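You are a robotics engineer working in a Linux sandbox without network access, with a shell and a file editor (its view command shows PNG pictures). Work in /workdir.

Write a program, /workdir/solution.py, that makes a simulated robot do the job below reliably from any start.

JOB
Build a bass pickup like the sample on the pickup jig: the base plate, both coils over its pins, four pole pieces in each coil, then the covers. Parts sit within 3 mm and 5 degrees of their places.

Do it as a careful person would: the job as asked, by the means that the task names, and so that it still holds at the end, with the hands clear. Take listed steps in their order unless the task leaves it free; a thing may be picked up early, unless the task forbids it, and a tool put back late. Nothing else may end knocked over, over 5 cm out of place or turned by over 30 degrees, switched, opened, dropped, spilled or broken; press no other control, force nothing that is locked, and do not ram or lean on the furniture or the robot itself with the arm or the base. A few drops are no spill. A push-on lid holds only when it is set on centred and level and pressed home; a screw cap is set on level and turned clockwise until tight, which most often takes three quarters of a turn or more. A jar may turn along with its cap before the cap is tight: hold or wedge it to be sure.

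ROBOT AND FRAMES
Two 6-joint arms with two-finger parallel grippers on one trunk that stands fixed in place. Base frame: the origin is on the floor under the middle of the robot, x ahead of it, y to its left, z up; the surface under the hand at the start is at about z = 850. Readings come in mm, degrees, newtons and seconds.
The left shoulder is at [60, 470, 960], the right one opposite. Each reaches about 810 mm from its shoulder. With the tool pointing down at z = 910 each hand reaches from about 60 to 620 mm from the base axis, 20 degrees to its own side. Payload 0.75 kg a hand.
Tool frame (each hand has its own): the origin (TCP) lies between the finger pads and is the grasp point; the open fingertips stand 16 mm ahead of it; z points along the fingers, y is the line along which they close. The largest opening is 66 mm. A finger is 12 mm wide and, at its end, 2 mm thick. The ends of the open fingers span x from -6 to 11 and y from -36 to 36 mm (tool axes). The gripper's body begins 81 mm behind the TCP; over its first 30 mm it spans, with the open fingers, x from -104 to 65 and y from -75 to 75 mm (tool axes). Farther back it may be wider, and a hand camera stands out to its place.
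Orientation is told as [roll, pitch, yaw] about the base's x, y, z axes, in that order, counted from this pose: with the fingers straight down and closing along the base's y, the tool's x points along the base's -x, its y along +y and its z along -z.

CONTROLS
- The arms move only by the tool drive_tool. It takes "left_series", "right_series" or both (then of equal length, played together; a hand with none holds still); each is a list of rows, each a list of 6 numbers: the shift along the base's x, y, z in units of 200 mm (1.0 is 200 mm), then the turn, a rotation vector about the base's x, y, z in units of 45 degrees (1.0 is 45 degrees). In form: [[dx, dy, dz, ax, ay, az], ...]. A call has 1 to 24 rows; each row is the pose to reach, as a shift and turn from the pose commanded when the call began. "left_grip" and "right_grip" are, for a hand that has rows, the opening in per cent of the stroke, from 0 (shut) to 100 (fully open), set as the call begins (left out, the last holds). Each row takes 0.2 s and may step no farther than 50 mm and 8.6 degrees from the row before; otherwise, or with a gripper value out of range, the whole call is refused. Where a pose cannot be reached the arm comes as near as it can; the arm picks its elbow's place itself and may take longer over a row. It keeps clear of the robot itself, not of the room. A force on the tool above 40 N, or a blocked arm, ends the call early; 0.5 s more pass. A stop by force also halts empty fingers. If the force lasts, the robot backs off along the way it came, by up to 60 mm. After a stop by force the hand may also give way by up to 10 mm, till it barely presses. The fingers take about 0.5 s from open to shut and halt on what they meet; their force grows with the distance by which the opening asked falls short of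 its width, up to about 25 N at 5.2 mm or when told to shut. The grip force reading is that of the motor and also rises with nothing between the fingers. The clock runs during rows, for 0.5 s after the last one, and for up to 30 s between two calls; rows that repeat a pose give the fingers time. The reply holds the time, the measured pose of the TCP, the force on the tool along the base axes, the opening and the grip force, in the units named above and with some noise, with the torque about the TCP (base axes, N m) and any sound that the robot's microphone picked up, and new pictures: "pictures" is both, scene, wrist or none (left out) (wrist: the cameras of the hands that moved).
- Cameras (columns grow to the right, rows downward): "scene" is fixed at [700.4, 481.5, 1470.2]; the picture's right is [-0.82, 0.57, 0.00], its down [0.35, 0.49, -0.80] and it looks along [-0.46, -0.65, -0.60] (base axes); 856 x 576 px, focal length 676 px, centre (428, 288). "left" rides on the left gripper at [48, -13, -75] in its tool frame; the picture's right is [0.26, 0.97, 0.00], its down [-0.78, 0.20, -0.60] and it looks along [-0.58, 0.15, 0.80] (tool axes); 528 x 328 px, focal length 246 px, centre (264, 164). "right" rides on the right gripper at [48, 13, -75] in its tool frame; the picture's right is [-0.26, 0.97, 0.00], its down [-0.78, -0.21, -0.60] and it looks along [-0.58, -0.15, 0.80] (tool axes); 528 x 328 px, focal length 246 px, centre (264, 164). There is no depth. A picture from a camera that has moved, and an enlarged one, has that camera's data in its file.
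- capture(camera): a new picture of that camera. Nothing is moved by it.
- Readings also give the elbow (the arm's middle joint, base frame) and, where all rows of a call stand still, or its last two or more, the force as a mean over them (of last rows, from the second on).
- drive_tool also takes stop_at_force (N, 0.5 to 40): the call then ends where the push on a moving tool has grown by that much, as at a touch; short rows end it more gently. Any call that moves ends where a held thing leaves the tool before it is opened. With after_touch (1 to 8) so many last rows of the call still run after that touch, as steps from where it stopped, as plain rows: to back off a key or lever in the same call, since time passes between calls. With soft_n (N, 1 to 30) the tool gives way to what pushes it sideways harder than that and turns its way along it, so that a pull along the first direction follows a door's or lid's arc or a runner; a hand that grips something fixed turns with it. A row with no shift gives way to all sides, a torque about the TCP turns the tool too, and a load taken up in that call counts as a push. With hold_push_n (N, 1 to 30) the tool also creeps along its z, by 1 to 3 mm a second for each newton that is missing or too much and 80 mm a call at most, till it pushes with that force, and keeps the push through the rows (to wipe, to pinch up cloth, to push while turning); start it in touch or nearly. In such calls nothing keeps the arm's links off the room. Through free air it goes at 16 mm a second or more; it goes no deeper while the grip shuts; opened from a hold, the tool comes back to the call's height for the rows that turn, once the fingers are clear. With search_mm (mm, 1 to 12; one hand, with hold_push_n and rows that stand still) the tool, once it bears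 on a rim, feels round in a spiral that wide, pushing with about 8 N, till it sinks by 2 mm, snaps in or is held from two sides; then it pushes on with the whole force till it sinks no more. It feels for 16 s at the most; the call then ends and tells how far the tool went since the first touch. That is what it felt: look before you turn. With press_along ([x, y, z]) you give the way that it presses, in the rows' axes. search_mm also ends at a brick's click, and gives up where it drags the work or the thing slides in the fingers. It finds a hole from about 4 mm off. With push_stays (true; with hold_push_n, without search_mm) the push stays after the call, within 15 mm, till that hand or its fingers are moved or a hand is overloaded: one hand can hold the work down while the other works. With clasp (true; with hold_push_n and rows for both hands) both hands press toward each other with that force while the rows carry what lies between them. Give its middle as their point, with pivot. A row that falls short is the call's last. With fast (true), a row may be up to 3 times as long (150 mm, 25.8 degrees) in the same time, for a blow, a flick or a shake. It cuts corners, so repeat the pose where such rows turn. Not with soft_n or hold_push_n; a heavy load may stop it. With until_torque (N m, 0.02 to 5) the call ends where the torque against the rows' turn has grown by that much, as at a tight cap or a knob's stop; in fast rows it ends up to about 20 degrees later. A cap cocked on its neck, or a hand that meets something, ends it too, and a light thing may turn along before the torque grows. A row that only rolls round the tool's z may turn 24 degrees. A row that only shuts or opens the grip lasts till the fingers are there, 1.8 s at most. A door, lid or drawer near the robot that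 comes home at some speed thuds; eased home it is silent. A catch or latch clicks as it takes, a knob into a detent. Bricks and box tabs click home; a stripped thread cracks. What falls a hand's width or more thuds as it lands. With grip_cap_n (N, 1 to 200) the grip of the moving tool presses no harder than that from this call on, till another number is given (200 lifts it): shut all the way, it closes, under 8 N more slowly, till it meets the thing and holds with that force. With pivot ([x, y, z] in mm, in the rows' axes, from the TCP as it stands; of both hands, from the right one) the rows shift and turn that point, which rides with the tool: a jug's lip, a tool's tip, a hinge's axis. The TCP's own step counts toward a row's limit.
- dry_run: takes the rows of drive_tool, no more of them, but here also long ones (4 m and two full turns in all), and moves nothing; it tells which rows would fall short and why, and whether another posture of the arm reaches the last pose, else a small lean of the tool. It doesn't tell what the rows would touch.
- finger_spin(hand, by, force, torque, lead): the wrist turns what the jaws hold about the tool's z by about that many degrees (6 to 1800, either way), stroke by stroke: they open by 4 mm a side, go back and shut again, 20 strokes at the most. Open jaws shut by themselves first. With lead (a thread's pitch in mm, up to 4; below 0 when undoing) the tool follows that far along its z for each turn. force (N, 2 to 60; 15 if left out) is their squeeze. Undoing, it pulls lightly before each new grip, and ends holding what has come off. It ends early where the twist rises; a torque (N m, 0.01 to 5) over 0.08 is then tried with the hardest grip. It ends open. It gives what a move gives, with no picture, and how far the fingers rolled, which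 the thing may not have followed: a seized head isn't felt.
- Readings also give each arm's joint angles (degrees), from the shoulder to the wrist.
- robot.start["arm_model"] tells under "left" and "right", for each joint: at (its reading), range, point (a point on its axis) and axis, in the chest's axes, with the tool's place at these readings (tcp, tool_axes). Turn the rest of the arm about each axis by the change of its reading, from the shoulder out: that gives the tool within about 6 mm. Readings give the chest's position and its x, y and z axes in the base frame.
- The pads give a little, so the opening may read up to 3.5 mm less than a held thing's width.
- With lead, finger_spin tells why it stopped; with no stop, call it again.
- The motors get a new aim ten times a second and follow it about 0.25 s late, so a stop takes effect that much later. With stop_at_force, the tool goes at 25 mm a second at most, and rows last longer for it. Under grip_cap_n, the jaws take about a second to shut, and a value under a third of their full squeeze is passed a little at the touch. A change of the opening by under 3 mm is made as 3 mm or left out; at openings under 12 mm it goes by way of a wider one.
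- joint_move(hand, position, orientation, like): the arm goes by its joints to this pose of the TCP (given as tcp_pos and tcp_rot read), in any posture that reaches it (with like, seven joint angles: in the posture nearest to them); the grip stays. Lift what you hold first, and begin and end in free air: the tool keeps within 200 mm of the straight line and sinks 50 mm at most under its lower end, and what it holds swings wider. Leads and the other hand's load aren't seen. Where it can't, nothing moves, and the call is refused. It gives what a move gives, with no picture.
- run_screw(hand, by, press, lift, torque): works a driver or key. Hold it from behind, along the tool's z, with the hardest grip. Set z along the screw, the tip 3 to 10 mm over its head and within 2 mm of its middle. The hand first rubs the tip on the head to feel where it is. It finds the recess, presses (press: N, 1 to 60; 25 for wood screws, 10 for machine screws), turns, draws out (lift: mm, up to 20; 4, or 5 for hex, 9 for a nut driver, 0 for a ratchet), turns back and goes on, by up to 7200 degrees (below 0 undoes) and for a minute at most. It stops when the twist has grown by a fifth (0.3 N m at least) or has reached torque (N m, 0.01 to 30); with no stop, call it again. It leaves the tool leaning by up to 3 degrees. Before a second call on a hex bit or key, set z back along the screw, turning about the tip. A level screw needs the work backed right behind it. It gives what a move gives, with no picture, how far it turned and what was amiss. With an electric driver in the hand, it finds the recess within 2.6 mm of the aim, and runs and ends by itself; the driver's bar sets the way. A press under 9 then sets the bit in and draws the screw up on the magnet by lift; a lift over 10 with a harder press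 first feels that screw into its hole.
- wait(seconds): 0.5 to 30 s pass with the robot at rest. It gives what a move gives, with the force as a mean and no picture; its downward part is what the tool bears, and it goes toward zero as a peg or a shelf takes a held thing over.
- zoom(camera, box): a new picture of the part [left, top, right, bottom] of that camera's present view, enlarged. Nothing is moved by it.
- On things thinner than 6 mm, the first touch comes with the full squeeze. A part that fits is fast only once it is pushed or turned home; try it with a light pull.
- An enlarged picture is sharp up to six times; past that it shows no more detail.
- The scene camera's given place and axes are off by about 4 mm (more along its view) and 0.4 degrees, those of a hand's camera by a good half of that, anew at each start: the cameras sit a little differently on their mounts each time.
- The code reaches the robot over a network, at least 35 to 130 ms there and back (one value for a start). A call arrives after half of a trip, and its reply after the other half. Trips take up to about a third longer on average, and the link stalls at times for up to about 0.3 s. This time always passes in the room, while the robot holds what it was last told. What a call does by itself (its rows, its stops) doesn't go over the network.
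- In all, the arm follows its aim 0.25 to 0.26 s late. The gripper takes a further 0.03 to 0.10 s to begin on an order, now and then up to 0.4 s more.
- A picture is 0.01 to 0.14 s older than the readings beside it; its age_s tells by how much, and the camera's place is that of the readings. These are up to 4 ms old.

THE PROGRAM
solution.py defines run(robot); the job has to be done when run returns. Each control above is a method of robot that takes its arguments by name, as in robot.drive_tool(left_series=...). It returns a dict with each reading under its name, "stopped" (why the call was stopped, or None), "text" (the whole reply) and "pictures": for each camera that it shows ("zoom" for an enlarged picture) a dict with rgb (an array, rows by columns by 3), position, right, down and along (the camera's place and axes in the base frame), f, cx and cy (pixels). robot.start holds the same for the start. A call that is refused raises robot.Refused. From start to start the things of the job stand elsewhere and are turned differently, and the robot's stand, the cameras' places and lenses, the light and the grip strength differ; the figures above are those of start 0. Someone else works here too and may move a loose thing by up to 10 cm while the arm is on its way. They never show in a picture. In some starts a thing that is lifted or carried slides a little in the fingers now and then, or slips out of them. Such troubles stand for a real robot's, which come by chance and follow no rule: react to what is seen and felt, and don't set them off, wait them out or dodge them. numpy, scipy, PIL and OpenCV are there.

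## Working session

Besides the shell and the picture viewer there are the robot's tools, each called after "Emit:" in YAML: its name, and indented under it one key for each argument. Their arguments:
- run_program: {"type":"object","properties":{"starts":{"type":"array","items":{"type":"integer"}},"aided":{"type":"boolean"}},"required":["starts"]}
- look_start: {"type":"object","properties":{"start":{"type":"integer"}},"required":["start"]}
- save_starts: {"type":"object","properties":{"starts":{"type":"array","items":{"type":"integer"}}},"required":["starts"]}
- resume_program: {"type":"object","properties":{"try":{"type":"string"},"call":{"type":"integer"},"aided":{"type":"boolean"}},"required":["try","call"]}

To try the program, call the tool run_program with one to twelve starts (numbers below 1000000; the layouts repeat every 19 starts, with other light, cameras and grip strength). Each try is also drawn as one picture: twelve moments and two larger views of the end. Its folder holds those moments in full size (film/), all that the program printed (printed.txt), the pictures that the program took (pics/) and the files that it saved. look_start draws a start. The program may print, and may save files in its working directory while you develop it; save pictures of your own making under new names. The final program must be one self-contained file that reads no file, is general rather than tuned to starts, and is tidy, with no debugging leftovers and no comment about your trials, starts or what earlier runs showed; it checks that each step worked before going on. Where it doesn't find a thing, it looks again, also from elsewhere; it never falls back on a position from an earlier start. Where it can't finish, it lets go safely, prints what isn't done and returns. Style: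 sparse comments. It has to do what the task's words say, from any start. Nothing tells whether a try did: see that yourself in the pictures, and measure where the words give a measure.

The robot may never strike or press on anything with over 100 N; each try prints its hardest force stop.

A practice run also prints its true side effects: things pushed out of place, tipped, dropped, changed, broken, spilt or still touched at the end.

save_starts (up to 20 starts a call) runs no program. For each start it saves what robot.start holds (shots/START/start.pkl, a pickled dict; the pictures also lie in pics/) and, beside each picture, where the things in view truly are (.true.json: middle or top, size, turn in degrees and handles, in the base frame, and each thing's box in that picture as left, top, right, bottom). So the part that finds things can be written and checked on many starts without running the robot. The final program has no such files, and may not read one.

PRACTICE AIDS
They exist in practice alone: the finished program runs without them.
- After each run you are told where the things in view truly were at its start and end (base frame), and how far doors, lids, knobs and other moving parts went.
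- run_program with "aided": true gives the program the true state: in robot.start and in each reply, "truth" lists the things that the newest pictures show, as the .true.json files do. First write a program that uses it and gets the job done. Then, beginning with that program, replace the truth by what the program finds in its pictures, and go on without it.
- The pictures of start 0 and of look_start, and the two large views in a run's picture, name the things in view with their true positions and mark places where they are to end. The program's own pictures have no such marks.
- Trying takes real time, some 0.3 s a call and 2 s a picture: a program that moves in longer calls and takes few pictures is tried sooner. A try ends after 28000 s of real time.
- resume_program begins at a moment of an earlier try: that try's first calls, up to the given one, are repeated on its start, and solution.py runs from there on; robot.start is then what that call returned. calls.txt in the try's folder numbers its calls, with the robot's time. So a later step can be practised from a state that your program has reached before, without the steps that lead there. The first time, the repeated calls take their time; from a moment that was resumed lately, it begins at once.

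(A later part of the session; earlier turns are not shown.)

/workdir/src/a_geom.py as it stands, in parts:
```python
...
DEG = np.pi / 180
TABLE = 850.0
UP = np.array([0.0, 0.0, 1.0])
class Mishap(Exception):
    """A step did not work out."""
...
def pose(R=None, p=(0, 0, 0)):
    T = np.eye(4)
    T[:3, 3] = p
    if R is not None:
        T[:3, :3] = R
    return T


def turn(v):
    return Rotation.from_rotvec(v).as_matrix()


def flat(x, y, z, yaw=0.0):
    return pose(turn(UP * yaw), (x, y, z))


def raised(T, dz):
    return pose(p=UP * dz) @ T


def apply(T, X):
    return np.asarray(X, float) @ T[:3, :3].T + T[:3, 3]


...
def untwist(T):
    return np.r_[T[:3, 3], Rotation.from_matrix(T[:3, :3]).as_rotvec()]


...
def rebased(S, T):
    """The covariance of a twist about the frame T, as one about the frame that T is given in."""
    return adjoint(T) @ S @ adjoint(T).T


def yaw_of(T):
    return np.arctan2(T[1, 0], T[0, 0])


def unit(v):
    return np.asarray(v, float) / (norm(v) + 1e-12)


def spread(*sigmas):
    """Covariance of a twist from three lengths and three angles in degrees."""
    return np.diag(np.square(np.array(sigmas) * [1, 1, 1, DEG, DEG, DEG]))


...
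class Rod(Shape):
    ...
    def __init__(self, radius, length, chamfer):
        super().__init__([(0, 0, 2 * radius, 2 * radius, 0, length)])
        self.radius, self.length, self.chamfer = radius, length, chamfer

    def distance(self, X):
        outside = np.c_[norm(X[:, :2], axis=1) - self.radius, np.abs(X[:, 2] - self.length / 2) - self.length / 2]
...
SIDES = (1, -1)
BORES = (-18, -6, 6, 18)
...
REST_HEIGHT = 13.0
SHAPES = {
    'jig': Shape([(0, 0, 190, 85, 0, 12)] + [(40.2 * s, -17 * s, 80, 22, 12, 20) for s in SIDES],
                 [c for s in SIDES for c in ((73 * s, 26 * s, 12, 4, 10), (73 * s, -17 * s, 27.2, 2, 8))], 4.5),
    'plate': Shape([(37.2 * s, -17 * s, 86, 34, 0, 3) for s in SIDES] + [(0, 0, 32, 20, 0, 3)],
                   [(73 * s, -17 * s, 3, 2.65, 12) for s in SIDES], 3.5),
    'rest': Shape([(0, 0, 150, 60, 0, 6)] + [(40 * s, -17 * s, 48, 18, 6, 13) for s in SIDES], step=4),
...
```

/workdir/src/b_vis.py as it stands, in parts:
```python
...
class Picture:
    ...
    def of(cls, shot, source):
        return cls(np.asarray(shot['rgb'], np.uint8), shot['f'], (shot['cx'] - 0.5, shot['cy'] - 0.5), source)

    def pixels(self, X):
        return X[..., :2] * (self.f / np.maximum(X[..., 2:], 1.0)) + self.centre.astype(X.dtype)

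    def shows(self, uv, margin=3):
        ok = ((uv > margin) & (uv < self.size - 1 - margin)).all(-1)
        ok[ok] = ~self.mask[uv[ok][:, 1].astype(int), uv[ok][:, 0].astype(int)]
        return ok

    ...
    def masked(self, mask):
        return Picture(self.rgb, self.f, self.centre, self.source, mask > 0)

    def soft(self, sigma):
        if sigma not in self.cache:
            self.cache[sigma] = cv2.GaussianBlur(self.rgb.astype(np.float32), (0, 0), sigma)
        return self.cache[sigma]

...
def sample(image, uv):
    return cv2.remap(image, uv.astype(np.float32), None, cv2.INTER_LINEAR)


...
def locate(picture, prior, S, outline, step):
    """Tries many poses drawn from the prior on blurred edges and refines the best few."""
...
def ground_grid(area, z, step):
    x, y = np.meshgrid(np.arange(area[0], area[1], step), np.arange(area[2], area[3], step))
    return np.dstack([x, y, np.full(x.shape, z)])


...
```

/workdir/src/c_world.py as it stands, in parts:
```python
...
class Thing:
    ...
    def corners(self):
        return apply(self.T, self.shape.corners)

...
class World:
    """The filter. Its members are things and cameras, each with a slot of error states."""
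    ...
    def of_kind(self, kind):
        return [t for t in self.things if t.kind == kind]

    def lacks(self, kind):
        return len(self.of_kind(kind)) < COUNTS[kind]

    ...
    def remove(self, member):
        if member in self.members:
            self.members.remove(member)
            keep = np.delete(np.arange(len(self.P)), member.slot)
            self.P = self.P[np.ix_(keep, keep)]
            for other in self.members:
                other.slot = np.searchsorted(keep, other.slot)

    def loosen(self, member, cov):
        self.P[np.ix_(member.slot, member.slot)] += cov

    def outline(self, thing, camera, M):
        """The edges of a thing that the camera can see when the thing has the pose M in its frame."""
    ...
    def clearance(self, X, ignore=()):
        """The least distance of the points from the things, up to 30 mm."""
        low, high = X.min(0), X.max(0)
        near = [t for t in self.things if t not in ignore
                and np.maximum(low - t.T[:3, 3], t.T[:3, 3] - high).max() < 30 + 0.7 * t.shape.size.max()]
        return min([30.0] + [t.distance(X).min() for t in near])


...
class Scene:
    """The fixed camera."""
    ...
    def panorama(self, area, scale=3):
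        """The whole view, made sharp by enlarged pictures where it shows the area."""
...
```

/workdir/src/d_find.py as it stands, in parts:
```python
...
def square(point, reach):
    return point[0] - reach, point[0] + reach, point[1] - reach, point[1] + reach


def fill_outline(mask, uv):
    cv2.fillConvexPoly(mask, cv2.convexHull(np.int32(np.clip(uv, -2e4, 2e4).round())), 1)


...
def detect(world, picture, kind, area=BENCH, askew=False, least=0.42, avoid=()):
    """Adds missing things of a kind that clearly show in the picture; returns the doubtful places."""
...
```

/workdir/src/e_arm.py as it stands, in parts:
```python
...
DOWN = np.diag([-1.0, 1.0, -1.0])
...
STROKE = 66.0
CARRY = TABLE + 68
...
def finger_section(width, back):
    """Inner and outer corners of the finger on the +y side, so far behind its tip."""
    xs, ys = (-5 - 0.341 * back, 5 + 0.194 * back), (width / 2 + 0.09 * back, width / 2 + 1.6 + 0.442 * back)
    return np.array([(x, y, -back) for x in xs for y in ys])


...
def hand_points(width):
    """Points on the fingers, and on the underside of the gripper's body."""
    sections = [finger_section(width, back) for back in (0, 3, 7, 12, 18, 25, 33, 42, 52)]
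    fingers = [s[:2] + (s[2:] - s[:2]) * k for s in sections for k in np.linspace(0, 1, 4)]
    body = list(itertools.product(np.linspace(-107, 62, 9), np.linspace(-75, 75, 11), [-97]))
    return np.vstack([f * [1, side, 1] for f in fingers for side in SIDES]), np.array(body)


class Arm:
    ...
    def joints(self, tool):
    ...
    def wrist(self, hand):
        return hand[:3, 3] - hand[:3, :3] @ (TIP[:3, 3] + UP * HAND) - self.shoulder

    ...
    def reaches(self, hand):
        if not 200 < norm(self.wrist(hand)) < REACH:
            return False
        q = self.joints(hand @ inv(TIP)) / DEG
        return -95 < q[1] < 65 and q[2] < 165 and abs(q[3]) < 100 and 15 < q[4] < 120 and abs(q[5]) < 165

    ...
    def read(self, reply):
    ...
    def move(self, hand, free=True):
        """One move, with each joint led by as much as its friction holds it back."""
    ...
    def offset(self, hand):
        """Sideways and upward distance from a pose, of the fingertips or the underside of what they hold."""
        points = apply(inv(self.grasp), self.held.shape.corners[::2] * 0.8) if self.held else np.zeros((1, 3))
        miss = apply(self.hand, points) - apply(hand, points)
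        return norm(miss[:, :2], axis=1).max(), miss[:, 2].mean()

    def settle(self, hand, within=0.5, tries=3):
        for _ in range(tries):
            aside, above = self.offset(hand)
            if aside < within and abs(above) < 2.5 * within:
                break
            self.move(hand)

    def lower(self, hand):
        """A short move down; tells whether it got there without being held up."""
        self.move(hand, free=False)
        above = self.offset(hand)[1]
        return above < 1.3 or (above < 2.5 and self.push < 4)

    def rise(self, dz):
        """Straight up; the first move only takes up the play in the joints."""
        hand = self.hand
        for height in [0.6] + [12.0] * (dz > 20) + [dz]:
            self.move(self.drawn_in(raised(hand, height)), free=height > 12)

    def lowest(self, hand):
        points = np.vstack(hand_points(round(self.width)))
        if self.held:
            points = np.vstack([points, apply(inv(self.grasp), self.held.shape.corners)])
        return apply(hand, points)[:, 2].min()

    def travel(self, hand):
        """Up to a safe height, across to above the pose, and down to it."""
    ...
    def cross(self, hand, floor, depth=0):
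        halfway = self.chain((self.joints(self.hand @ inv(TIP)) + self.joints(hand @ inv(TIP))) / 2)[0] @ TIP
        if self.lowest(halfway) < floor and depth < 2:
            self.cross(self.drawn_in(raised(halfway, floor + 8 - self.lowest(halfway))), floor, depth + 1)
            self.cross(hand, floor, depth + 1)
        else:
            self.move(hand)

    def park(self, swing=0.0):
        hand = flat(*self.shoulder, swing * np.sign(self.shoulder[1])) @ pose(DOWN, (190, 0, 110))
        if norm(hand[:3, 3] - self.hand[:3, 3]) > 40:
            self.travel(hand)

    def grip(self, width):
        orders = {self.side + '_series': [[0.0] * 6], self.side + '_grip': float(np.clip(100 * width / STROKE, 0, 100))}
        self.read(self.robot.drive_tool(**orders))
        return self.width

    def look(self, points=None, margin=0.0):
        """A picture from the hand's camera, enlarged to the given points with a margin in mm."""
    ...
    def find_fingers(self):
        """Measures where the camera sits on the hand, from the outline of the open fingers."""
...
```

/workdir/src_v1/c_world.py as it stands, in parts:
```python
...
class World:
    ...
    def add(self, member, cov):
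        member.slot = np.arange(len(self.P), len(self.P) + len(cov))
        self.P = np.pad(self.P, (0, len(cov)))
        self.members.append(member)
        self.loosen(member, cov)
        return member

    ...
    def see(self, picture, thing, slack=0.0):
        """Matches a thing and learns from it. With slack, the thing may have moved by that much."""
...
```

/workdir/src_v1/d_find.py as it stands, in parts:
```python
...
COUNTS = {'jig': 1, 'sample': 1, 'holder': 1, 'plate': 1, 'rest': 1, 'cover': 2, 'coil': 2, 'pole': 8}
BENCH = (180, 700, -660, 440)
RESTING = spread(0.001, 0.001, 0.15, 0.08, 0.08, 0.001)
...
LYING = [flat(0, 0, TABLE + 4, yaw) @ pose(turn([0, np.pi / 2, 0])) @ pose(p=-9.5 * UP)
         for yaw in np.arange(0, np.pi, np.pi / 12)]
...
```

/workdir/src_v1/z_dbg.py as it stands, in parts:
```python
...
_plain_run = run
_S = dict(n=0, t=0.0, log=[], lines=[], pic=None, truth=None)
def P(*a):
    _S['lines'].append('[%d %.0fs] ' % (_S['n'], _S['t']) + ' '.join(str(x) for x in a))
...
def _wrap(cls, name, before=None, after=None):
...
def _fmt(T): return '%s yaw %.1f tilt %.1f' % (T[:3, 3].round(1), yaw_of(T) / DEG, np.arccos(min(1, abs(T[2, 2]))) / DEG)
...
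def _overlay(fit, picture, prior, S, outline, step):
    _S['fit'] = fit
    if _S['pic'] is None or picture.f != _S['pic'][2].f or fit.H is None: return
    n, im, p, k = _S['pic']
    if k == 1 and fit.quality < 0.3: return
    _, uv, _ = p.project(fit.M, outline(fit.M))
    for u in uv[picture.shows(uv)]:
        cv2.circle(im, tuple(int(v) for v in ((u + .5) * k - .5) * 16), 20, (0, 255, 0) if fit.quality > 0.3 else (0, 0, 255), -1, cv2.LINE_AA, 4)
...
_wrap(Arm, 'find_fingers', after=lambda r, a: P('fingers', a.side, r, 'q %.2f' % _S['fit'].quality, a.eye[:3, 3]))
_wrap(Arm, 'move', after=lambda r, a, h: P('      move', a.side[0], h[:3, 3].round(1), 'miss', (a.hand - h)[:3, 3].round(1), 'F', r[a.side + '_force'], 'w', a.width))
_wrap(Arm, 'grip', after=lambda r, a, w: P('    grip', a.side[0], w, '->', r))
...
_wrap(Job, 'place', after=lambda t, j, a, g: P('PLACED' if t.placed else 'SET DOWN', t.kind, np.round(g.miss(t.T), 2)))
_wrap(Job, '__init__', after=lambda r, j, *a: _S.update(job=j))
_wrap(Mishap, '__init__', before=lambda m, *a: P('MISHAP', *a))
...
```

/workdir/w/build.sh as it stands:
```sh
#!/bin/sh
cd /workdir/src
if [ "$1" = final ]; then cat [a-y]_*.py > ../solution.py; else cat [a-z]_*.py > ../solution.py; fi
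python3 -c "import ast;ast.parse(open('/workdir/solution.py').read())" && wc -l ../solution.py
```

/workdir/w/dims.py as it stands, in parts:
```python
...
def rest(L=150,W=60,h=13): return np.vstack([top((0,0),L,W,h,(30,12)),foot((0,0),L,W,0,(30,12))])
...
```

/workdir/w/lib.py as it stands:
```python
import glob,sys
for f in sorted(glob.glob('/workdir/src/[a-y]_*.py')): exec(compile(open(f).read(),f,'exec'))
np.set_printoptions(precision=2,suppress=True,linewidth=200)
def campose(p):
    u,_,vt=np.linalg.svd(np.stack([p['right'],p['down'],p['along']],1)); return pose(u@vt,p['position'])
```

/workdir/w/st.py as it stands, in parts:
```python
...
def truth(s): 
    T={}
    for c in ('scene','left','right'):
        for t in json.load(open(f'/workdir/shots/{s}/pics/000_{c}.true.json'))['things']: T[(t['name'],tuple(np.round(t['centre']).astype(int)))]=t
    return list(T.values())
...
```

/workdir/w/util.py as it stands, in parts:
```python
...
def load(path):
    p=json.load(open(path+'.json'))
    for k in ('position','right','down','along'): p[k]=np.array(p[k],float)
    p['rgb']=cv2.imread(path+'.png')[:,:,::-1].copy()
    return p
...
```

```bash
cd /workdir/src; rm f_job.py
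cat > f_plan.py <<'E'


# ---------------------------------------------------------------- planning

# Width between the pads, and where the fingertips may go in the thing's frame, best first.
GRIPS = {'plate': (34.0, [(28, -17, -3.0), (40, -17, -3.0), (28, -17, 0.3)]),
         'coil': (24.0, [(0, 0, 5.0), (0, 0, 9.0)]),
         'cover': (30.0, [(0, 0, 6.5), (0, 0, 11.0)]),
         'pole': (8.0, [(0, 0, 8.5), (0, 0, 12.0), (0, 0, 15.0)])}
# How far a part goes over or into what takes it.
ENTRY = {'plate': 8.5, 'coil': 6.0, 'cover': 14.0, 'pole': 14.0}
HALF_TURN = [np.eye(4), flat(0, 0, 0, np.pi)]
ALL_ROUND = [flat(0, 0, 0, yaw) for yaw in np.arange(0, 2 * np.pi, np.pi / 12)]
UPSIDE_DOWN = pose(turn([np.pi, 0, 0]), 19 * UP)


def is_lying(T):
    return abs(T[2, 2]) < 0.7


def grasps(kind, source, target):
    """Poses of the hand in the thing's frame, each with its cost, cheapest first."""
    if is_lying(target):
        return [(pose(turn([0, lean * DEG, 0]) @ DOWN, (-2.0 * np.sign(lean), 0, 9.5)), abs(abs(lean) - 90) / 6)
                for lean in (90, -90, 78, -78, 102, -102)]
    found = []
    leans = (-40, 50, 40, -50) if is_lying(source) else (0, -6, 6, -12, 12, -18, 18, -24, 24, -30, 30)
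    for (rank, point), lean in itertools.product(enumerate(GRIPS[kind][1]), leans):
        R = turn([0, lean * DEG, 0]) @ DOWN
        shift = np.array([10, 0, 5]) * abs(R[0, 2]) * (kind == 'plate')
        for flip in HALF_TURN[:1 + (kind == 'plate')]:
            found.append((pose(p=point + shift) @ flip @ pose(R), min(abs(lean), 30) / 6 + 1.2 * rank))
    return sorted(found, key=lambda grasp: grasp[1])


def twins(kind, T):
    """The poses that are the same as T for a thing of this kind."""
    if kind != 'pole':
        return [T @ S for S in HALF_TURN]
    ends = [T, T @ UPSIDE_DOWN]
    if is_lying(T):
        level = unit(np.cross(UP, T[:3, 2]))
        return [pose(np.stack([np.cross(s * level, E[:3, 2]), s * level, E[:3, 2]], 1), E[:3, 3]) for E in ends for s in SIDES]
    return [ends[int(T[2, 2] < 0)] @ S for S in ALL_ROUND]


def outside(hull, X):
    return (X[:, :2] @ hull.equations[:, :2].T + hull.equations[:, 2]).max(1)


class Goal:
    """Where a part has to go: on a parent thing, or on a free spot of the table."""

    def __init__(self, kind, local, parent=None):
        self.kind, self.local, self.parent = kind, local, parent
        self.entry = ENTRY[kind] if parent else 0.0
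        self.part = None

    @property
    def T(self):
        return self.parent.T @ self.local if self.parent else self.local

    def options(self):
        return [self.T @ S for S in HALF_TURN] if self.parent else twins(self.kind, self.T)

    def drop(self, grasp):
        """How far above its place a part is let go, as the fingers cannot follow it into a bore."""
        if self.kind != 'pole':
            return 0.0
        return max(0.0, self.entry + 2 - apply(grasp, finger_section(8, 0))[:, 2].min()) * bool(self.parent)

    def miss(self, thing):
        """How far the top of a part is beside and above where it belongs."""
        top = thing.shape.corners[1::2] * ([0, 0, 1] if self.kind == 'pole' else 1)
        miss = min((apply(thing.T, top) - apply(T, top) for T in self.options()), key=norm)
        return norm(miss[:, :2], axis=1).max(), max(miss[:, 2], key=abs)

    def holds(self, thing):
        aside, above = self.miss(thing)
        return aside < 2.5 and abs(above) < 2.2


class Planner:
    def __init__(self, world, arms):
        self.world, self.arms = world, arms
        self.outlines = np.zeros((0, 2))
        self.bench = self.charted = self.roughness = None

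    def chart(self, picture=None):
        """Only the table between the things found is taken as known, and as free where it looks bare."""
        self.outlines = np.vstack([self.outlines] + [t.corners[:, :2] for t in self.world.things])
        self.bench = ConvexHull(self.outlines)
        self.charted = ConvexHull(np.vstack([self.outlines] + [arm.shoulder[:2] for arm in self.arms]))
        if picture:
            uv = picture.pixels(apply(inv(picture.source.T), ground_grid(BENCH, TABLE, 2)))
            edges = cv2.morphologyEx(sample(picture.soft(1.5), uv), cv2.MORPH_GRADIENT, np.ones((3, 3))).max(2)
            self.roughness = cv2.dilate(np.where(picture.shows(uv), np.minimum(edges, 60), 40), np.ones((15, 15)))

    def strain(self, arm, hand, width, thing):
        """The cost of having the hand at a pose; infinite if it cannot be there."""
        if not (arm.reaches(hand) and arm.reaches(raised(hand, 30))):
            return np.inf
        fingers, body = (apply(hand, points) for points in hand_points(width))
        points = np.vstack([fingers, body - 6 * UP])
        points = points[points[:, 2] < TABLE + 65]
        if points[:, 2].min(initial=np.inf) < TABLE - 0.6 or outside(self.charted, points).max(initial=0) > 45:
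            return np.inf
        if self.world.clearance(points, [thing]) < 0.8:
            return np.inf
        tightness = max(0.0, 12 / (self.world.clearance(points + 5 * UP, [thing]) + 0.5) - 1.8)
        return tightness + 0.1 * abs(arm.joints(hand)[5]) + 3 * abs(hand[2, 1]) + max(0, norm(arm.wrist(hand)) - 570) / 15

    def stance(self, arm, thing, options, grasp, width):
        """The cost and index of the best of the equal poses of a thing."""
        return min((self.strain(arm, T @ grasp, width, thing), k) for k, T in enumerate(options))

    def aim(self, arm, thing, goal, grasp):
        options = [raised(T, goal.drop(grasp)) for T in goal.options()]
        return self.stance(arm, thing, options, grasp, GRIPS[thing.kind][0] + 6)

    def plan(self, arm, thing, goal, T):
        """Cost, grasp, pose meant and opening for the best way to take the thing from T to the goal."""
        best, sources = (np.inf, None, None, None), twins(thing.kind, T)
        if max(norm((place[:3, 3] - arm.shoulder)[:2]) for place in (T, goal.T)) > 780:
            return best
        for grasp, cost in grasps(thing.kind, T, goal.T):
            cost *= 1.0 if goal.parent else 0.4
            for play, penalty in (12, 0), (6, 1.5):
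                if cost + penalty < best[0]:
                    strain, k = self.stance(arm, thing, sources, grasp, GRIPS[thing.kind][0] + play)
                    if cost + penalty + strain < best[0]:
                        total = cost + penalty + strain + self.aim(arm, thing, goal, grasp)[0]
                        if total < best[0]:
                            best = total, grasp, sources[k], GRIPS[thing.kind][0] + play
        return best

    def free_spots(self, thing, arms, count):
        """Places on the table with room for the thing, best first for the given arms."""
        jig, (length, width, _) = self.world.of_kind('jig')[0], thing.shape.size
        grid, roughness = ground_grid(BENCH, TABLE + 2, 8).reshape(-1, 3), self.roughness[::4, ::4].ravel()
        others = [t for t in self.world.things if t is not thing]
        gap = np.min([[t.distance(X) for t in others] + [8 - outside(self.bench, X)]
                      for X in (grid + k * (length - width) * jig.T[:3, 0] for k in (-0.5, 0, 0.5))], axis=(0, 1))
        room = 0.7 * width + 10
        cost = 150 / np.maximum(gap - room + 8, 1) + norm(grid - jig.middle, axis=1) / 80 + roughness / 15
        for arm in arms:
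            cost += np.maximum(0, norm((grid - arm.shoulder)[:, :2], axis=1) - 540) / 10
        spots = [raised(rest.T, REST_HEIGHT) for rest in self.world.of_kind('rest') if thing.kind == 'plate']
        for k in np.argsort(cost):
            if len(spots) < count and gap[k] > room and all(norm(grid[k] - T[:3, 3]) > 50 for T in spots):
                spots.append(flat(*grid[k, :2], TABLE, yaw_of(jig.T)))
        return [Goal(thing.kind, T) for T in spots]

    def route(self, thing, goal):
        """Cost, arm and goal of the next move: straight to the goal, or to a spot where it can be taken better."""
        best = np.inf, None, None
        for arm in self.arms if thing.upright or thing.kind != 'pole' else []:
            best = min(best, (self.plan(arm, thing, goal, thing.T)[0], arm, goal), key=lambda route: route[0])
        for first, second in itertools.product(self.arms, repeat=2) if best[0] > 5 else []:
            for spot in self.free_spots(thing, (first, second), 4):
                cost = 3 + self.plan(second, thing, goal, spot.T)[0] if best[0] > 6 else np.inf
                if cost < best[0]:
                    best = min(best, (cost + self.plan(first, thing, spot, thing.T)[0], first, spot), key=lambda route: route[0])
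        return self.turn_over(thing) if np.isinf(best[0]) and thing.kind == 'pole' and is_lying(thing.T) else best

    def turn_over(self, thing):
        """A route that lays a lying pole piece where and how it can be stood up."""
        for first, second in itertools.product(self.arms, repeat=2):
            for spot, stance in itertools.product(self.free_spots(thing, (first, second), 4), LYING[::2]):
                laid = Goal('pole', pose(p=spot.T[:3, 3] - TABLE * UP) @ stance)
                cost = 10 + self.plan(first, thing, laid, thing.T)[0]
                if np.isfinite(cost) and self.plan(second, thing, spot, laid.T)[0] < 6:
                    return cost, first, laid
        return np.inf, None, None
E
cat > g_job.py <<'E'


# ---------------------------------------------------------------- the job

# How a thing may sit in the fingers, about the fingertips: after a plain pick, and after a knock.
HELD = spread(0.15, 0.1, 2.5, 0.2, 0.2, 0.2)
KNOCKED = spread(0.6, 0, 0, 2.5, 6, 0)
MOVED = spread(6, 6, 0, 0, 0, 8)
UNSEATED = spread(1, 1, 3, 3, 3, 1)
JOSTLED = spread(0.3, 0.3, 0, 0, 0, 0.2)
SHIFTS = [(0, 0), (0, 0), (0.9, 0), (-0.9, 0), (0, 0.9), (0, -0.9)]


class Job:
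    def __init__(self, robot):
        self.world = World()
        self.scene = Scene(robot, self.world)
        self.arms = [Arm(robot, self.world, side) for side in ('right', 'left')]
        self.planner = Planner(self.world, self.arms)
        self.goals = []
        self.false_spots = []
        self.lost_at = None

    # ------------------------------------------------------------ looking

    def make_way(self, arm):
        for other in self.arms:
            if other is not arm:
                other.park()

    def survey(self, swing=0.0):
        for arm in self.arms:
            arm.park(swing)
        return self.scene.panorama(BENCH)

    def view(self, arm, point, turned, distance):
        """Brings the camera to where the point shows beyond the open fingertips, if the arm gets there."""
        outward = unit(np.r_[(point - arm.shoulder)[:2], 0])
        ahead = arm.eye[:3, 3] + distance * unit([-0.33, -0.1 * np.sign(arm.eye[1, 3]), 1])
        for lean in range(0, 50, 5):
            R = turn(np.cross(outward, UP) * lean * DEG) @ turn(UP * (np.arctan2(outward[1], outward[0]) + turned * DEG)) @ DOWN
            hand = pose(R, point - R @ ahead)
            hand = raised(hand, max(0, TABLE + 80 - arm.lowest(hand)))
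            if arm.reaches(hand):
                self.make_way(arm)
                arm.travel(hand)
                if arm.width < STROKE - 2:
                    arm.grip(STROKE)
                return arm.knows_fingers or arm.find_fingers()
        return False

    def nearest_arms(self, point):
        return sorted(self.arms, key=lambda arm: norm(point - arm.shoulder))

    def landmarks(self, picture, skip=()):
        """Learns from the larger things in the picture; tells which were seen."""
        order = [t for kind in COUNTS for t in self.world.of_kind(kind) if kind not in ('pole', 'sample', 'rest')]
        return [t for t in order if t not in skip and norm(t.T[:3, 3] - picture.source.hand[:3, 3]) < 190
                and self.world.see(picture, t)]

    def calibrate(self, arm):
        """Looks at a large thing from three sides, which tells the errors of the arm's joints."""
        seen = 0
        for landmark in [t for kind in ('jig', 'holder', 'plate') for t in self.world.of_kind(kind)]:
            for turned, distance, shift in (0, 190, 0), (-80, 175, 30), (80, 175, -30), (20, 215, 50), (-30, 180, -50):
                point = apply(landmark.T, [shift, 0, 12])
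                if seen < 3 and norm((landmark.middle - arm.shoulder)[:2]) < 720 and self.view(arm, point, turned, distance):
                    picture = arm.look()
                    if self.world.see(picture, landmark, spread(3, 3, 0, 0, 0, 1)):
                        self.landmarks(picture, [landmark])
                        detect(self.world, picture, 'sample', square(landmark.middle, 260))
                        seen += 1
        arm.calibrated = seen > 0

    def examine(self, kind, point, reach):
        """Looks for missing things around a point with a hand's camera; returns the doubtful places."""
        for arm in self.nearest_arms(point) if self.world.lacks(kind) else []:
            if self.view(arm, point, 0, 160 + reach):
                area = square(point, reach + SHAPES[kind].size[0] / 2)
                picture = arm.look(np.array(list(itertools.product(area[:2], area[2:], [TABLE + 10]))), 8)
                self.landmarks(picture)
                return detect(self.world, picture, kind, area, askew=True)
        return []

    def search(self, kind):
        """Looks for missing things where one was lost, in the fixed camera, and then all over the bench."""
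        world, tried = self.world, []
        near = np.r_[(np.mean([t.middle for t in world.things] or [[400, 0, 0]], axis=0)
                      if self.lost_at is None else self.lost_at)[:2], TABLE + 10]

        def follow(hints):
            for point in hints:
                if all(norm(point - other) > 20 for other in tried):
                    tried.append(point)
                    self.examine(kind, point, 25)

        def on_bench(points, margin):
            bench = self.planner.bench
            return [p for p in points if bench is None or outside(bench, p[None])[0] < margin]

        if self.lost_at is not None:
            follow(self.examine(kind, near, 50)[:1])
        for swing in 0, 50 * DEG:
            if world.lacks(kind):
                picture = self.survey(swing)
                follow(on_bench(detect(world, picture, kind, avoid=self.false_spots), 110)[:4])
                if kind == 'pole':
                    follow(on_bench(detect(world, picture, kind, askew=True, least=np.inf), 110)[:6])
        sweep = on_bench(ground_grid(BENCH, TABLE + 10, 90).reshape(-1, 3), 70)
        for point in sorted(sweep, key=lambda p: norm(p - near)):
            follow(self.examine(kind, point, 55)[:1])
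        self.lost_at = None

    def lose(self, thing, point, why):
        self.world.remove(thing)
        self.lost_at = point
        return Mishap(f'the {thing.kind} {why}')

    def in_hand(self, arm, picture, knocked):
        """Measures how the thing sits in the fingers, and masks it in the picture."""
        thing, M = arm.held, inv(arm.eye) @ inv(arm.taken)
        plain, askew = (locate(picture, M, rebased(S, pose(p=arm.taken[:3, 3])), lambda at: self.world.outline(thing, None, at), 0.5)
                        for S in (HELD, HELD + KNOCKED))
        fit = askew if askew.quality > plain.quality + (0.04 if knocked else 0.15) else plain
        if fit.quality > 0.2:
            arm.grasp = inv(arm.eye @ fit.M)
        mask, M = picture.mask.astype(np.uint8), inv(arm.eye) @ inv(arm.grasp)
        for low, high in zip(thing.shape.low, thing.shape.high):
            fill_outline(mask, picture.pixels(apply(M, list(itertools.product(*zip(low - 0.4, high + 0.4))))))
        return picture.masked(mask)

    def sight(self, arm, goal, knocked=False):
        """One picture of the held part and of what it goes on."""
        self.check_hold(arm)
        points = apply(arm.hand @ inv(arm.grasp), arm.held.shape.corners)
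        picture = arm.look(np.vstack([points, goal.parent.corners]), 6) if goal.parent else arm.look(points, 20)
        return self.landmarks(self.in_hand(arm, picture, knocked))

    # ------------------------------------------------------------ handling

    def check_hold(self, arm):
        thing = arm.held
        if abs(arm.width - GRIPS[thing.kind][0] + 1) > 3:
            arm.held = None
            raise self.lose(thing, arm.hand[:3, 3], 'is not in the fingers')

    def claim(self, thing):
        """Counts a part as placed if it sits in an open goal."""
        for goal in self.goals:
            if goal.part is None and goal.kind == thing.kind and not thing.placed and goal.holds(thing):
                goal.part, thing.placed = thing, True
        return thing.placed

    def pick(self, arm, thing, goal):
        """Tells whether the thing was taken; it is not if it has to be planned anew or is in its place."""
        _, grasp, source, opening = self.planner.plan(arm, thing, goal, thing.T)
        local, before = inv(thing.T) @ source, thing.corners
        depth = thing.corners[:, 2].max() - (source @ grasp)[2, 3]
        self.make_way(arm)
        for height, margin in (36, 22), (9, 7):
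            arm.travel(raised(thing.T @ local @ grasp, depth + height))
            if abs(arm.width - opening) > 2:
                arm.grip(opening)
            if not self.world.see(arm.look(thing.corners, margin), thing, thing.own(MOVED)):
                self.false_spots.append(thing.middle)
                raise self.lose(thing, thing.middle, 'is not where it was')
            if self.claim(thing):
                return False
            if norm(thing.corners - before, axis=1).max() > 3 and np.isinf(
                    self.planner.strain(arm, thing.T @ local @ grasp, opening, thing)):
                return False
        hand = thing.T @ local @ grasp
        arm.settle(raised(hand, depth + 2), 0.7, 2)
        if not arm.lower(hand) and not arm.lower(hand):
            raise Mishap(f'something is in the way of the {thing.kind}')
        arm.settle(hand, 0.6, 2)
        arm.grip(0)
        thing.T = thing.T @ local
        arm.held, arm.taken = thing, inv(thing.T) @ arm.hand
        arm.taken[1, 3] = grasp[1, 3]
        arm.grasp = arm.taken
        self.world.remove(thing)
        self.check_hold(arm)
        arm.rise(26)
        self.check_hold(arm)
        return True

    def jostle(self):
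        for goal in self.goals:
            if goal.part and goal.kind != 'pole':
                self.world.loosen(goal.part, JOSTLED)

    def insert(self, arm, goal, hand_at):
        """Lines the part up and tries it lightly, a little to each side in turn, till it goes in."""
        for attempt, shift in enumerate(SHIFTS):
            arm.move(hand_at(goal.entry + 7, shift))
            arm.settle(hand_at(goal.entry + 3, shift), 0.5, 2)
            self.sight(arm, goal, knocked=attempt == 1)
            arm.settle(hand_at(goal.entry + 2.5, shift), 0.4, 4)
            end = goal.drop(arm.grasp) - 0.4
            home = arm.lower(hand_at(max(goal.entry - 3, end), shift)) and arm.lower(hand_at(end, shift))
            self.jostle()
            if home or arm.width < 3:
                return
            arm.rise(hand_at(goal.entry + 9)[2, 3] - arm.hand[2, 3])
        raise Mishap(f'the {goal.kind} does not go home')

    def confirm(self, arm, thing, goal):
        """Looks at a part that was let go, from a second side if need be."""
        slack = thing.own(UNSEATED if goal.parent else MOVED / 4)
        for again in False, True:
            if not again or self.view(arm, thing.middle, 60, 170):
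                picture = arm.look(np.vstack([thing.corners, (goal.parent or thing).corners]), 10)
                self.landmarks(picture, [thing])
                if self.world.see(picture, thing, slack):
                    return self.claim(thing)
        raise self.lose(thing, thing.middle, 'is not where it was put')

    def press(self, arm, thing, hand):
        """Pushes down, with the fingertips, a part that has stopped short of its place."""
        arm.travel(raised(hand, 25))
        arm.grip(0 if thing.kind == 'pole' else 16)
        arm.settle(raised(hand, 14), 0.6, 3)
        arm.lower(raised(hand, -1))
        arm.rise(24)
        arm.grip(GRIPS[thing.kind][0] + 12)
        self.world.loosen(thing, UNSEATED)

    def place(self, arm, goal):
        thing = arm.held
        local = inv(goal.T) @ goal.options()[self.planner.aim(arm, thing, goal, arm.grasp)[1]]

        def hand_at(height, shift=(0, 0)):
            return raised(goal.T @ flat(*shift, 0) @ local @ arm.grasp, height)

        arm.travel(hand_at(goal.entry + 16))
        seen = self.sight(arm, goal)
        if goal.parent is None:
            arm.settle(hand_at(4), 1.0, 2)
            arm.lower(hand_at(-1.2))
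        elif seen:
            self.insert(arm, goal, hand_at)
        else:
            raise Mishap(f'the place for the {goal.kind} is not to be seen')
        arm.move(raised(arm.hand, -0.2), free=False)
        arm.grip(GRIPS[goal.kind][0] + 7)
        arm.held, thing.T = None, goal.T @ local
        self.world.add(thing, thing.own(RESTING + (JOSTLED * 2 if goal.parent else MOVED / 16)))
        arm.rise(24)
        if not self.confirm(arm, thing, goal) and goal.parent:
            aside, above = goal.miss(thing)
            if aside < 2 and above < goal.entry - 1:
                self.press(arm, thing, thing.shape.size[2] * pose(np.zeros((3, 3)), UP) * [0, 0, 0, 1] * [[1], [1], [1], [0]]
                           + goal.T @ local @ pose(arm.grasp[:3, :3]))
                self.confirm(arm, thing, goal)
            if not thing.placed:
                raise Mishap(f'the {goal.kind} does not sit in its place')

    def let_go(self, arm):
        """Sets down what the hand holds, on a free spot or where it came from, and lifts the hand clear."""
        thing = arm.held
        if thing:
            spots = self.planner.free_spots(thing, [arm], 3) + [Goal(thing.kind, thing.T)]
            usable = (spot for spot in spots if np.isfinite(self.planner.aim(arm, thing, spot, arm.grasp)[0]))
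            self.place(arm, next(usable, spots[-1]))
        elif arm.lowest(arm.hand) < CARRY - 30:
            arm.grip(max(arm.width + 6, 14))
            arm.rise(30)

    def advance(self, goal):
        """One move of a loose part toward the goal."""
        def loose():
            return [t for t in self.world.of_kind(goal.kind) if not t.placed]

        if self.lost_at is not None or not loose():
            self.search(goal.kind)
            self.planner.chart()
        best = np.inf, None, None, None
        for thing in sorted(loose(), key=lambda t: (t.failures, norm(t.middle - goal.T[:3, 3]))):
            if best[0] > 9:
                best = min(best, (*self.planner.route(thing, goal), thing), key=lambda route: route[0])
        _, arm, stop, thing = best
        if thing is None:
            raise Mishap(f'no {goal.kind} is within reach')
        try:
            if self.pick(arm, thing, stop):
                self.place(arm, stop)
        except Mishap:
            thing.failures += 1
            raise

    def fill(self, goals):
        """Works till each goal holds a part, and returns the parts."""
        self.goals += [goal for goal in goals if goal not in self.goals]
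        mishaps = 0
        for _ in range(4 * len(goals) + 12):
            goal = next((goal for goal in goals if goal.part is None), None)
            if goal is None:
                return [goal.part for goal in goals]
            try:
                self.advance(goal)
            except Mishap as mishap:
                mishaps += 1
                if mishaps > 5 + len(goals):
                    raise
                print('Trying again:', mishap)
                self.clear_hands()
        raise Mishap(f'a {goals[0].kind} does not get to its place')

    def clear_hands(self):
        for arm, _ in itertools.product(self.arms, range(2)):
            try:
                self.let_go(arm)
            except Mishap as mishap:
                print('While letting go:', mishap)

    def prepare(self):
        world, picture = self.world, self.survey()
        for kind in 'jig', 'sample', 'holder', 'plate', 'rest':
            detect(world, picture, kind, least=0.36 if kind == 'sample' else 0.42)
        self.search('jig')
        if world.lacks('jig'):
            raise Mishap('the jig is not to be found')
        for arm in reversed(self.arms):
            self.calibrate(arm)
        self.arms[:] = [arm for arm in self.arms if arm.calibrated]
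        for kind in 'cover', 'coil', 'pole':
            detect(world, picture, kind, least=0.36 if kind == 'pole' else 0.42)
        self.planner.chart(picture)
        for kind in 'holder', 'plate', 'cover', 'coil', 'pole':
            self.search(kind)
        self.planner.chart()

    def review(self, goals):
        """A last look, after which parts that are seen out of place count as loose again."""
        jig = self.world.of_kind('jig')[0]
        for arm in self.nearest_arms(jig.middle):
            if self.view(arm, jig.middle, 0, 200):
                picture = arm.look(jig.corners, 10)
                self.world.see(picture, jig)
                for goal in goals:
                    if self.world.see(picture, goal.part, UNSEATED) and not goal.holds(goal.part):
                        goal.part.placed, goal.part = False, None
                return

    def build(self):
        self.prepare()
        plate, = self.fill([Goal('plate', flat(0, 0, 20), self.world.of_kind('jig')[0])])
        coils = self.fill([Goal('coil', flat(30 * s, -17 * s, 3), plate) for s in SIDES])
        self.fill([Goal('pole', flat(x, 0, 0), coil) for coil in coils for x in BORES])
        covers = [Goal('cover', np.eye(4), coil) for coil in coils]
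        self.fill(covers)
        self.review(covers)
        self.fill(covers)

    def finish(self):
        self.clear_hands()
        for arm in self.arms:
            try:
                arm.park()
            except Mishap as mishap:
                print('While parking:', mishap)
        for kind in GRIPS:
            missing = COUNTS[kind] - sum(goal.kind == kind and goal.part is not None for goal in self.goals)
            if missing:
                print(f'Not done: {missing} of {COUNTS[kind]} {kind} parts are not in place.')


def run(robot):
    job = Job(robot)
    try:
        job.build()
    except Mishap as mishap:
        print('Stopped:', mishap)
    job.finish()
E
python3 - <<'E'
def sub(f,a,b):
    s=open(f).read(); assert s.count(a)==1,(f,a,s.count(a)); open(f,'w').write(s.replace(a,b))
sub('g_job.py','''                self.press(arm, thing, thing.shape.size[2] * pose(np.zeros((3, 3)), UP) * [0, 0, 0, 1] * [[1], [1], [1], [0]]
                           + goal.T @ local @ pose(arm.grasp[:3, :3]))
''','''                self.press(arm, thing, goal.T @ local @ pose(arm.grasp[:3, :3], thing.shape.size[2] * UP))
''')
s=open('z_dbg.py').read()
a=s.index("_wrap(Arm, 'move'"); b=s.index("_wrap(Job, '__init__'")
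s=s[:a]+'''def _force(a): return _S['log'][-1][2].get(a.side + '_force')
_wrap(Arm, 'move', after=lambda r, a, h, free=True: P('      move', a.side[0], h[:3, 3].round(1), 'miss', (a.hand - h)[:3, 3].round(1), 'off %.1f' % a.offset(h)[0], 'F', _force(a), 'w', a.width))
_wrap(Arm, 'lower', after=lambda r, a, h: r or P('    BLOCKED', np.round(a.offset(h), 1), a.push))
_wrap(Arm, 'grip', after=lambda r, a, w: P('    grip', a.side[0], w, '->', r))
def _errs(a): e = a.errors; return '%s off %s sag %s mount %s %s lead %s' % (a.side, e[:6] / DEG, e[6:9] / DEG, e[9:12], e[12:15] / DEG, (a.learned / DEG).ravel())
_wrap(Job, 'calibrate', after=lambda r, j, a: P('calibrated', a.calibrated, _errs(a)))
_wrap(Job, 'prepare', after=lambda r, j: [P('known', t.kind, _fmt(t.T)) for t in j.world.things])
_wrap(Planner, 'route', after=lambda r, j, t, g: P('ROUTE', t.kind, _fmt(t.T), 'cost %.1f' % r[0], *([r[1].side, 'goal' if r[2] is g else 'spot', _fmt(r[2].T)] if r[1] else [])))
_wrap(Job, 'pick', after=lambda r, j, a, t, g: P('picked', _fmt(a.grasp)) if r else P('NOT PICKED'))
def _held(r, j, a, p, k):
    f = _S['fits'][-2:]; o = [untwist(a.taken @ a.eye @ x.M @ pose(p=a.taken[:3, 3]) ) for x in f]
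    P('   in hand q %.2f %.2f n %d' % (f[0].quality, f[1].quality, f[0].seen), 'change', (a.grasp - a.taken)[:3, 3].round(1), (untwist(a.grasp @ inv(a.taken))[3:] / DEG).round(1), 'wide', (-o[1][3:] / DEG).round(1))
_wrap(Job, 'in_hand', after=_held)
_wrap(Job, 'confirm', after=lambda r, j, a, t, g: P('PLACED' if r else 'SET DOWN' if not g.parent else 'NOT SEATED', t.kind, np.round(g.miss(t), 2)))
_wrap(Job, 'press', before=lambda *a: P('PRESS'))
_wrap(Job, 'search', before=lambda j, k: j.world.lacks(k) and P('SEARCH', k, j.lost_at))
_wrap(Job, 'examine', before=lambda j, k, p, r: j.world.lacks(k) and P('EXAMINE', k, p.round(), r))
_wrap(Job, 'review', after=lambda r, j, gs: P('REVIEW', [g.part and np.round(g.miss(g.part), 1) for g in j.goals]))
_wrap(Sighting, '__init__', after=lambda r, s, *a: _S['sight'].append(s))
def _detected(r, w, p, k, *a, **kw):
    S = sorted(_S['sight'], key=lambda s: -s.merit); _S['sight'] = []
    if S: P('  detect', k, ' '.join('%s(%d,%d,%d t%d)%.2f' % ('*' * (s.thing in w.things), *(s.thing.middle - [0, 0, 850]), np.arccos(min(1, abs(s.thing.T[2, 2]))) / DEG, s.merit) for s in S[:len(w.of_kind(k)) * (p.source.__class__ is Scene) + 4]), 'hints', len(r))
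_wrap(globals(), 'detect', after=_detected)
'''+s[b:]
s=s.replace("truth=None)","truth=None, fits=[], sight=[])").replace("    _S['fit'] = fit\n","    _S['fit'] = fit; _S['fits'] = _S['fits'][-3:] + [fit]\n")
open('z_dbg.py','w').write(s)
E
cat > ../w/t6.py <<'E'
from lib import *
from st import truth
import pickle,time
NM={'base plate':'plate','pickup coil':'coil','pickup cover':'cover','pole piece holder':'holder','sample pickup':'sample','pole piece':'pole','plate rest':'rest'}
class R: pass
def setup(s):
    r=R(); r.start=pickle.load(open(f'../shots/{s}/start.pkl','rb')); j=Job(r); w=j.world
    for t in truth(s):
        if t['name'] not in NM: continue
        k=NM[t['name']]; c=t['centre']; T=flat(c[0],c[1],863 if k=='plate' else 858 if k=='pole' and c[2]>862 else 850,t['yaw']*DEG)
        if k=='pole' and c[2]<856: T=flat(c[0],c[1],854,135*DEG)@pose(turn([0,np.pi/2,0]))@pose(p=-9.5*UP)
        w.add(Thing(k,T),RESTING)
        if k=='sample': jig=w.add(Thing('jig',flat(c[0]-128,c[1],850,np.pi/2)),RESTING)
    j.planner.chart(Picture.of(r.start['pictures']['scene'],j.scene))
    return j,w,jig
def fill(j,goal,o):
    w=j.world; pl=j.planner
    for _ in range(4):
        best=np.inf,None,None,None
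        for th in sorted([t for t in w.of_kind(goal.kind) if not t.placed],key=lambda t:norm(t.middle-goal.T[:3,3])):
            if best[0]>9: best=min(best,(*pl.route(th,goal),th),key=lambda r:r[0])
        if best[3] is None: o.append('FAIL %s %s'%(th.kind,th.T[:3,3])); break
        c,arm,stop,th=best
        g=pl.plan(arm,th,stop,th.T); o.append('%s%d/%.0f%s%s%s'%(arm.side[0],round(np.arccos(-g[1][2,2])/DEG),g[0],'t' if g[3]<GRIPS[th.kind][0]+7 else '','' if th.kind!='pole' or g[1][2,3]==8.5 else 'z%d'%g[1][2,3],'' if stop is goal else '>(%d,%d)'%tuple(stop.T[:2,3])))
        th.T=stop.T
        if stop is goal: break
    th.T=goal.T; th.placed=True; return th
if __name__=='__main__':
  for s in map(int,sys.argv[1:]):
    t0=time.time(); j,w,jig=setup(s); o=[]
    plate=fill(j,Goal('plate',flat(0,0,20),jig),o); o.append('|')
    coils=[fill(j,Goal('coil',flat(30*s_,-17*s_,3),plate),o) for s_ in SIDES]; o.append('|')
    for coil,x in itertools.product(coils,BORES): fill(j,Goal('pole',flat(x,0,0),coil),o)
    o.append('|')
    for coil in coils: fill(j,Goal('cover',np.eye(4),coil),o)
    print(s,'%.0fs'%(time.time()-t0),*o)
E
cd ../w; export OMP_NUM_THREADS=1 OPENBLAS_NUM_THREADS=1; (python3 t6.py 0 1 2 3 4 5 6 7 8 9 > o1.txt 2>&1 &  python3 t6.py 10 11 12 13 14 15 16 17 18 > o2.txt 2>&1; wait); cat o1.txt o2.txt
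```

```text
Traceback (most recent call last):
  File "/workdir/w/t6.py", line 1, in <module>
    from lib import *
  File "/workdir/w/lib.py", line 2, in <module>
    for f in sorted(glob.glob('/workdir/src/[a-y]_*.py')): exec(compile(open(f).read(),f,'exec'))
                                                           ~~~~^^^^^^^^^^^^^^^^^^^^^^^^^^^^^^^^^^
  File "/workdir/src/a_geom.py", line 173, in <module>
    'pole': Rod(4.0, 19.0, 0.9),
            ~~~^^^^^^^^^^^^^^^^
  File "/workdir/src/a_geom.py", line 137, in __init__
    super().__init__([(0, 0, 2 * radius, 2 * radius, 0, length)])
    ~~~~~~~~~~~~~~~~^^^^^^^^^^^^^^^^^^^^^^^^^^^^^^^^^^^^^^^^^^^^^
  File "/workdir/src/a_geom.py", line 115, in __init__
    inner = [self.distance(self.rows[:, :3] + sideways * [s, s, 1]) < 0 for s in (1, -1)]
             ~~~~~~~~~~~~~^^^^^^^^^^^^^^^^^^^^^^^^^^^^^^^^^^^^^^^^^
  File "/workdir/src/a_geom.py", line 141, in distance
    outside = np.c_[norm(X[:, :2], axis=1) - self.radius, np.abs(X[:, 2] - self.length / 2) - self.length / 2]
                                             ^^^^^^^^^^^
AttributeError: 'Rod' object has no attribute 'radius'
Traceback (most recent call last):
  File "/workdir/w/t6.py", line 1, in <module>
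    from lib import *
  File "/workdir/w/lib.py", line 2, in <module>
    for f in sorted(glob.glob('/workdir/src/[a-y]_*.py')): exec(compile(open(f).read(),f,'exec'))
                                                           ~~~~^^^^^^^^^^^^^^^^^^^^^^^^^^^^^^^^^^
  File "/workdir/src/a_geom.py", line 173, in <module>
    'pole': Rod(4.0, 19.0, 0.9),
            ~~~^^^^^^^^^^^^^^^^
  File "/workdir/src/a_geom.py", line 137, in __init__
    super().__init__([(0, 0, 2 * radius, 2 * radius, 0, length)])
    ~~~~~~~~~~~~~~~~^^^^^^^^^^^^^^^^^^^^^^^^^^^^^^^^^^^^^^^^^^^^^
  File "/workdir/src/a_geom.py", line 115, in __init__
    inner = [self.distance(self.rows[:, :3] + sideways * [s, s, 1]) < 0 for s in (1, -1)]
             ~~~~~~~~~~~~~^^^^^^^^^^^^^^^^^^^^^^^^^^^^^^^^^^^^^^^^^
  File "/workdir/src/a_geom.py", line 141, in distance
    outside = np.c_[norm(X[:, :2], axis=1) - self.radius, np.abs(X[:, 2] - self.length / 2) - self.length / 2]
                                             ^^^^^^^^^^^
AttributeError: 'Rod' object has no attribute 'radius'
```

```bash
cd /workdir/src; cat > ../w/ed.py <<'E'
def sub(f,a,b):
    f='/workdir/src/'+f
    s=open(f).read(); assert s.count(a)==1,(f,a,s.count(a)); open(f,'w').write(s.replace(a,b))
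def between(f,a,b,new):
    f='/workdir/src/'+f
    s=open(f).read(); assert s.count(a)==1,(f,a,s.count(a)); i=s.index(a); j=s.index(b,i+1) if b else len(s); open(f,'w').write(s[:i]+new+s[j:])
E
cd ../w; python3 - <<'E'
from ed import *
sub('a_geom.py','''        super().__init__([(0, 0, 2 * radius, 2 * radius, 0, length)])
        self.radius, self.length, self.chamfer = radius, length, chamfer
''','''        self.radius, self.length, self.chamfer = radius, length, chamfer
        super().__init__([(0, 0, 2 * radius, 2 * radius, 0, length)])
''')
E
export OMP_NUM_THREADS=1 OPENBLAS_NUM_THREADS=1; (python3 t6.py 0 1 2 3 4 5 6 7 8 9 > o1.txt 2>&1 &  python3 t6.py 10 11 12 13 14 15 16 17 18 > o2.txt 2>&1; wait); cat o1.txt o2.txt
```

```text
0 8s r0/0 | r0/0 r0/0 | r0/0 r6/1 r0/0 r12/3 l0/0>(348,68) r12/3 l12/1>(412,-4) r6/1 l0/0>(348,68) r12/3 l0/0>(348,68) r12/3 | r0/0 r0/0
1 75s r12/2 | r0/0 r0/0 | r24/6z12 l30/3z12>(372,-44) r0/0 l24/2z12>(372,-44) r0/0 l0/0>(372,12) r6/1 l0/0>(372,12) r6/1 l0/0>(372,12) r6/1 l0/0>(372,12) r6/1 l0/0>(372,12) r6/1 | r0/1 r0/0
2 19s r12/2 | r0/0 r0/0 | r18/3 l18/4 l18/3 l12/2 l30/6 l30/5 l24/5 l24/4 | r0/0 r0/0
3 38s r0/0 | r0/0 r0/0 | r0/1 r12/2 r12/2 r0/0 r0/1 r24/4 l12/2z15>(372,-28) r0/0 l12/1>(372,-28) r0/0 | r0/0 r0/0
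4 42s r0/0 | r0/0 r0/0 | r12/2 r18/3 l50/2>(420,-76) r0/0 r0/0 r24/5 l30/2>(420,-76) r0/0 l30/2>(420,-76) r0/0 l24/2>(420,-76) r0/0 | r0/3t r0/0
5 23s r0/0 | r0/0 r0/0 | r0/0 r6/1 r0/1 r0/0 r12/2 r24/4 l0/0>(252,36) r0/0 r30/6 | r0/0 r0/0
6 81s r24/5 | r0/1 r0/0 | l18/1>(356,12) r0/1 l24/2z12>(356,12) r0/1 l18/1>(356,12) r6/1 r30/5 l18/3z15>(356,12) r0/1 l0/0>(356,12) r0/1 l0/0>(356,12) r0/1 l0/0>(356,12) r0/1 | r0/1 r0/0
7 46s r0/0 | r0/0 r0/0 | r6/2 r12/3 r18/3 r18/3 l6/0>(356,-20) r0/0 l6/0>(356,-20) r0/0 l6/0>(356,-20) r0/0 l6/0>(356,-20) r0/0 | r0/0 r0/0
8 45s l18/4 | r12/3 r0/0 | l6/0>(364,-20) r12/2 l24/6z12 l18/4 l18/4 l6/0>(364,-20) r0/0 l6/0>(364,-20) r0/0 l30/5 l24/5 | r12/3 r12/2
9 10s l12/2 | r0/1 r0/0 | l18/3 l12/3 l12/2 l6/3 l24/5 l24/4 l18/4 l18/3 | r0/1 r0/0
10 38s r0/0 | r0/2t r0/0 | r0/0 r6/1 r0/0 l0/1z15>(268,-28) r0/0 r6/2 r18/3 l0/0>(268,-28) r0/0 r30/6 | r0/0 r0/0
11 7s l0/1 | r0/0 r0/0 | l6/2 l6/1 l0/1 l0/0 l18/4 l18/3 l12/3 l12/2 | r0/0 r0/0
12 20s r6/2 | r0/0 r0/0 | r18/4 l18/4 l18/3 l12/3 l30/6 l30/5 l24/5 l24/4 | r0/0 r0/0
13 4s r0/0 | r0/0 r0/0 | r0/0 r6/1 r6/1 r0/0 r0/1 r18/4 r12/2 r24/4 | r0/0 r0/0
14 57s r0/1 | r0/0 r0/0 | r18/3 r24/5z12 r18/4 l12/3z15>(308,-28) r0/0 r30/6 l0/0>(308,-28) r0/0 l0/0>(308,-28) r0/0 l0/0>(308,-28) r0/0 | r0/0 r0/0
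15 41s r0/1 | r0/0 r0/0 | r18/4 r30/3z12>(428,-316) r0/0 r24/5 r12/2 r18/3 l6/0>(316,-44) r0/0 l6/0>(316,-44) r0/0 l6/0>(316,-44) r0/0 | r0/0 r0/0
16 4s r0/0 | r0/0 r0/0 | r12/2 r18/3 r12/3 r0/0 r24/5 r24/5 l18/1>(356,-44) r0/0 l12/1>(356,-44) r0/0 | r0/0 r0/0
17 27s r0/0 | r0/0 r0/0 | r6/1 r12/3 r12/2 r0/0 l24/3z15>(292,36) r0/0 r24/4 l18/1>(404,-52) r0/0 l18/1>(404,-52) r0/0 | r0/0 r0/0
18 15s l18/3 | r0/0 r0/0 | r18/3 l18/4 l18/3 l12/4z12 l30/6 l30/5 l24/5 l24/4 | r0/0 r0/0
```

```bash
cd /workdir; w/build.sh; python3 -m pyflakes solution.py 2>&1 | head
```

```text
1620 ../solution.py
python3.13: No module named pyflakes
```

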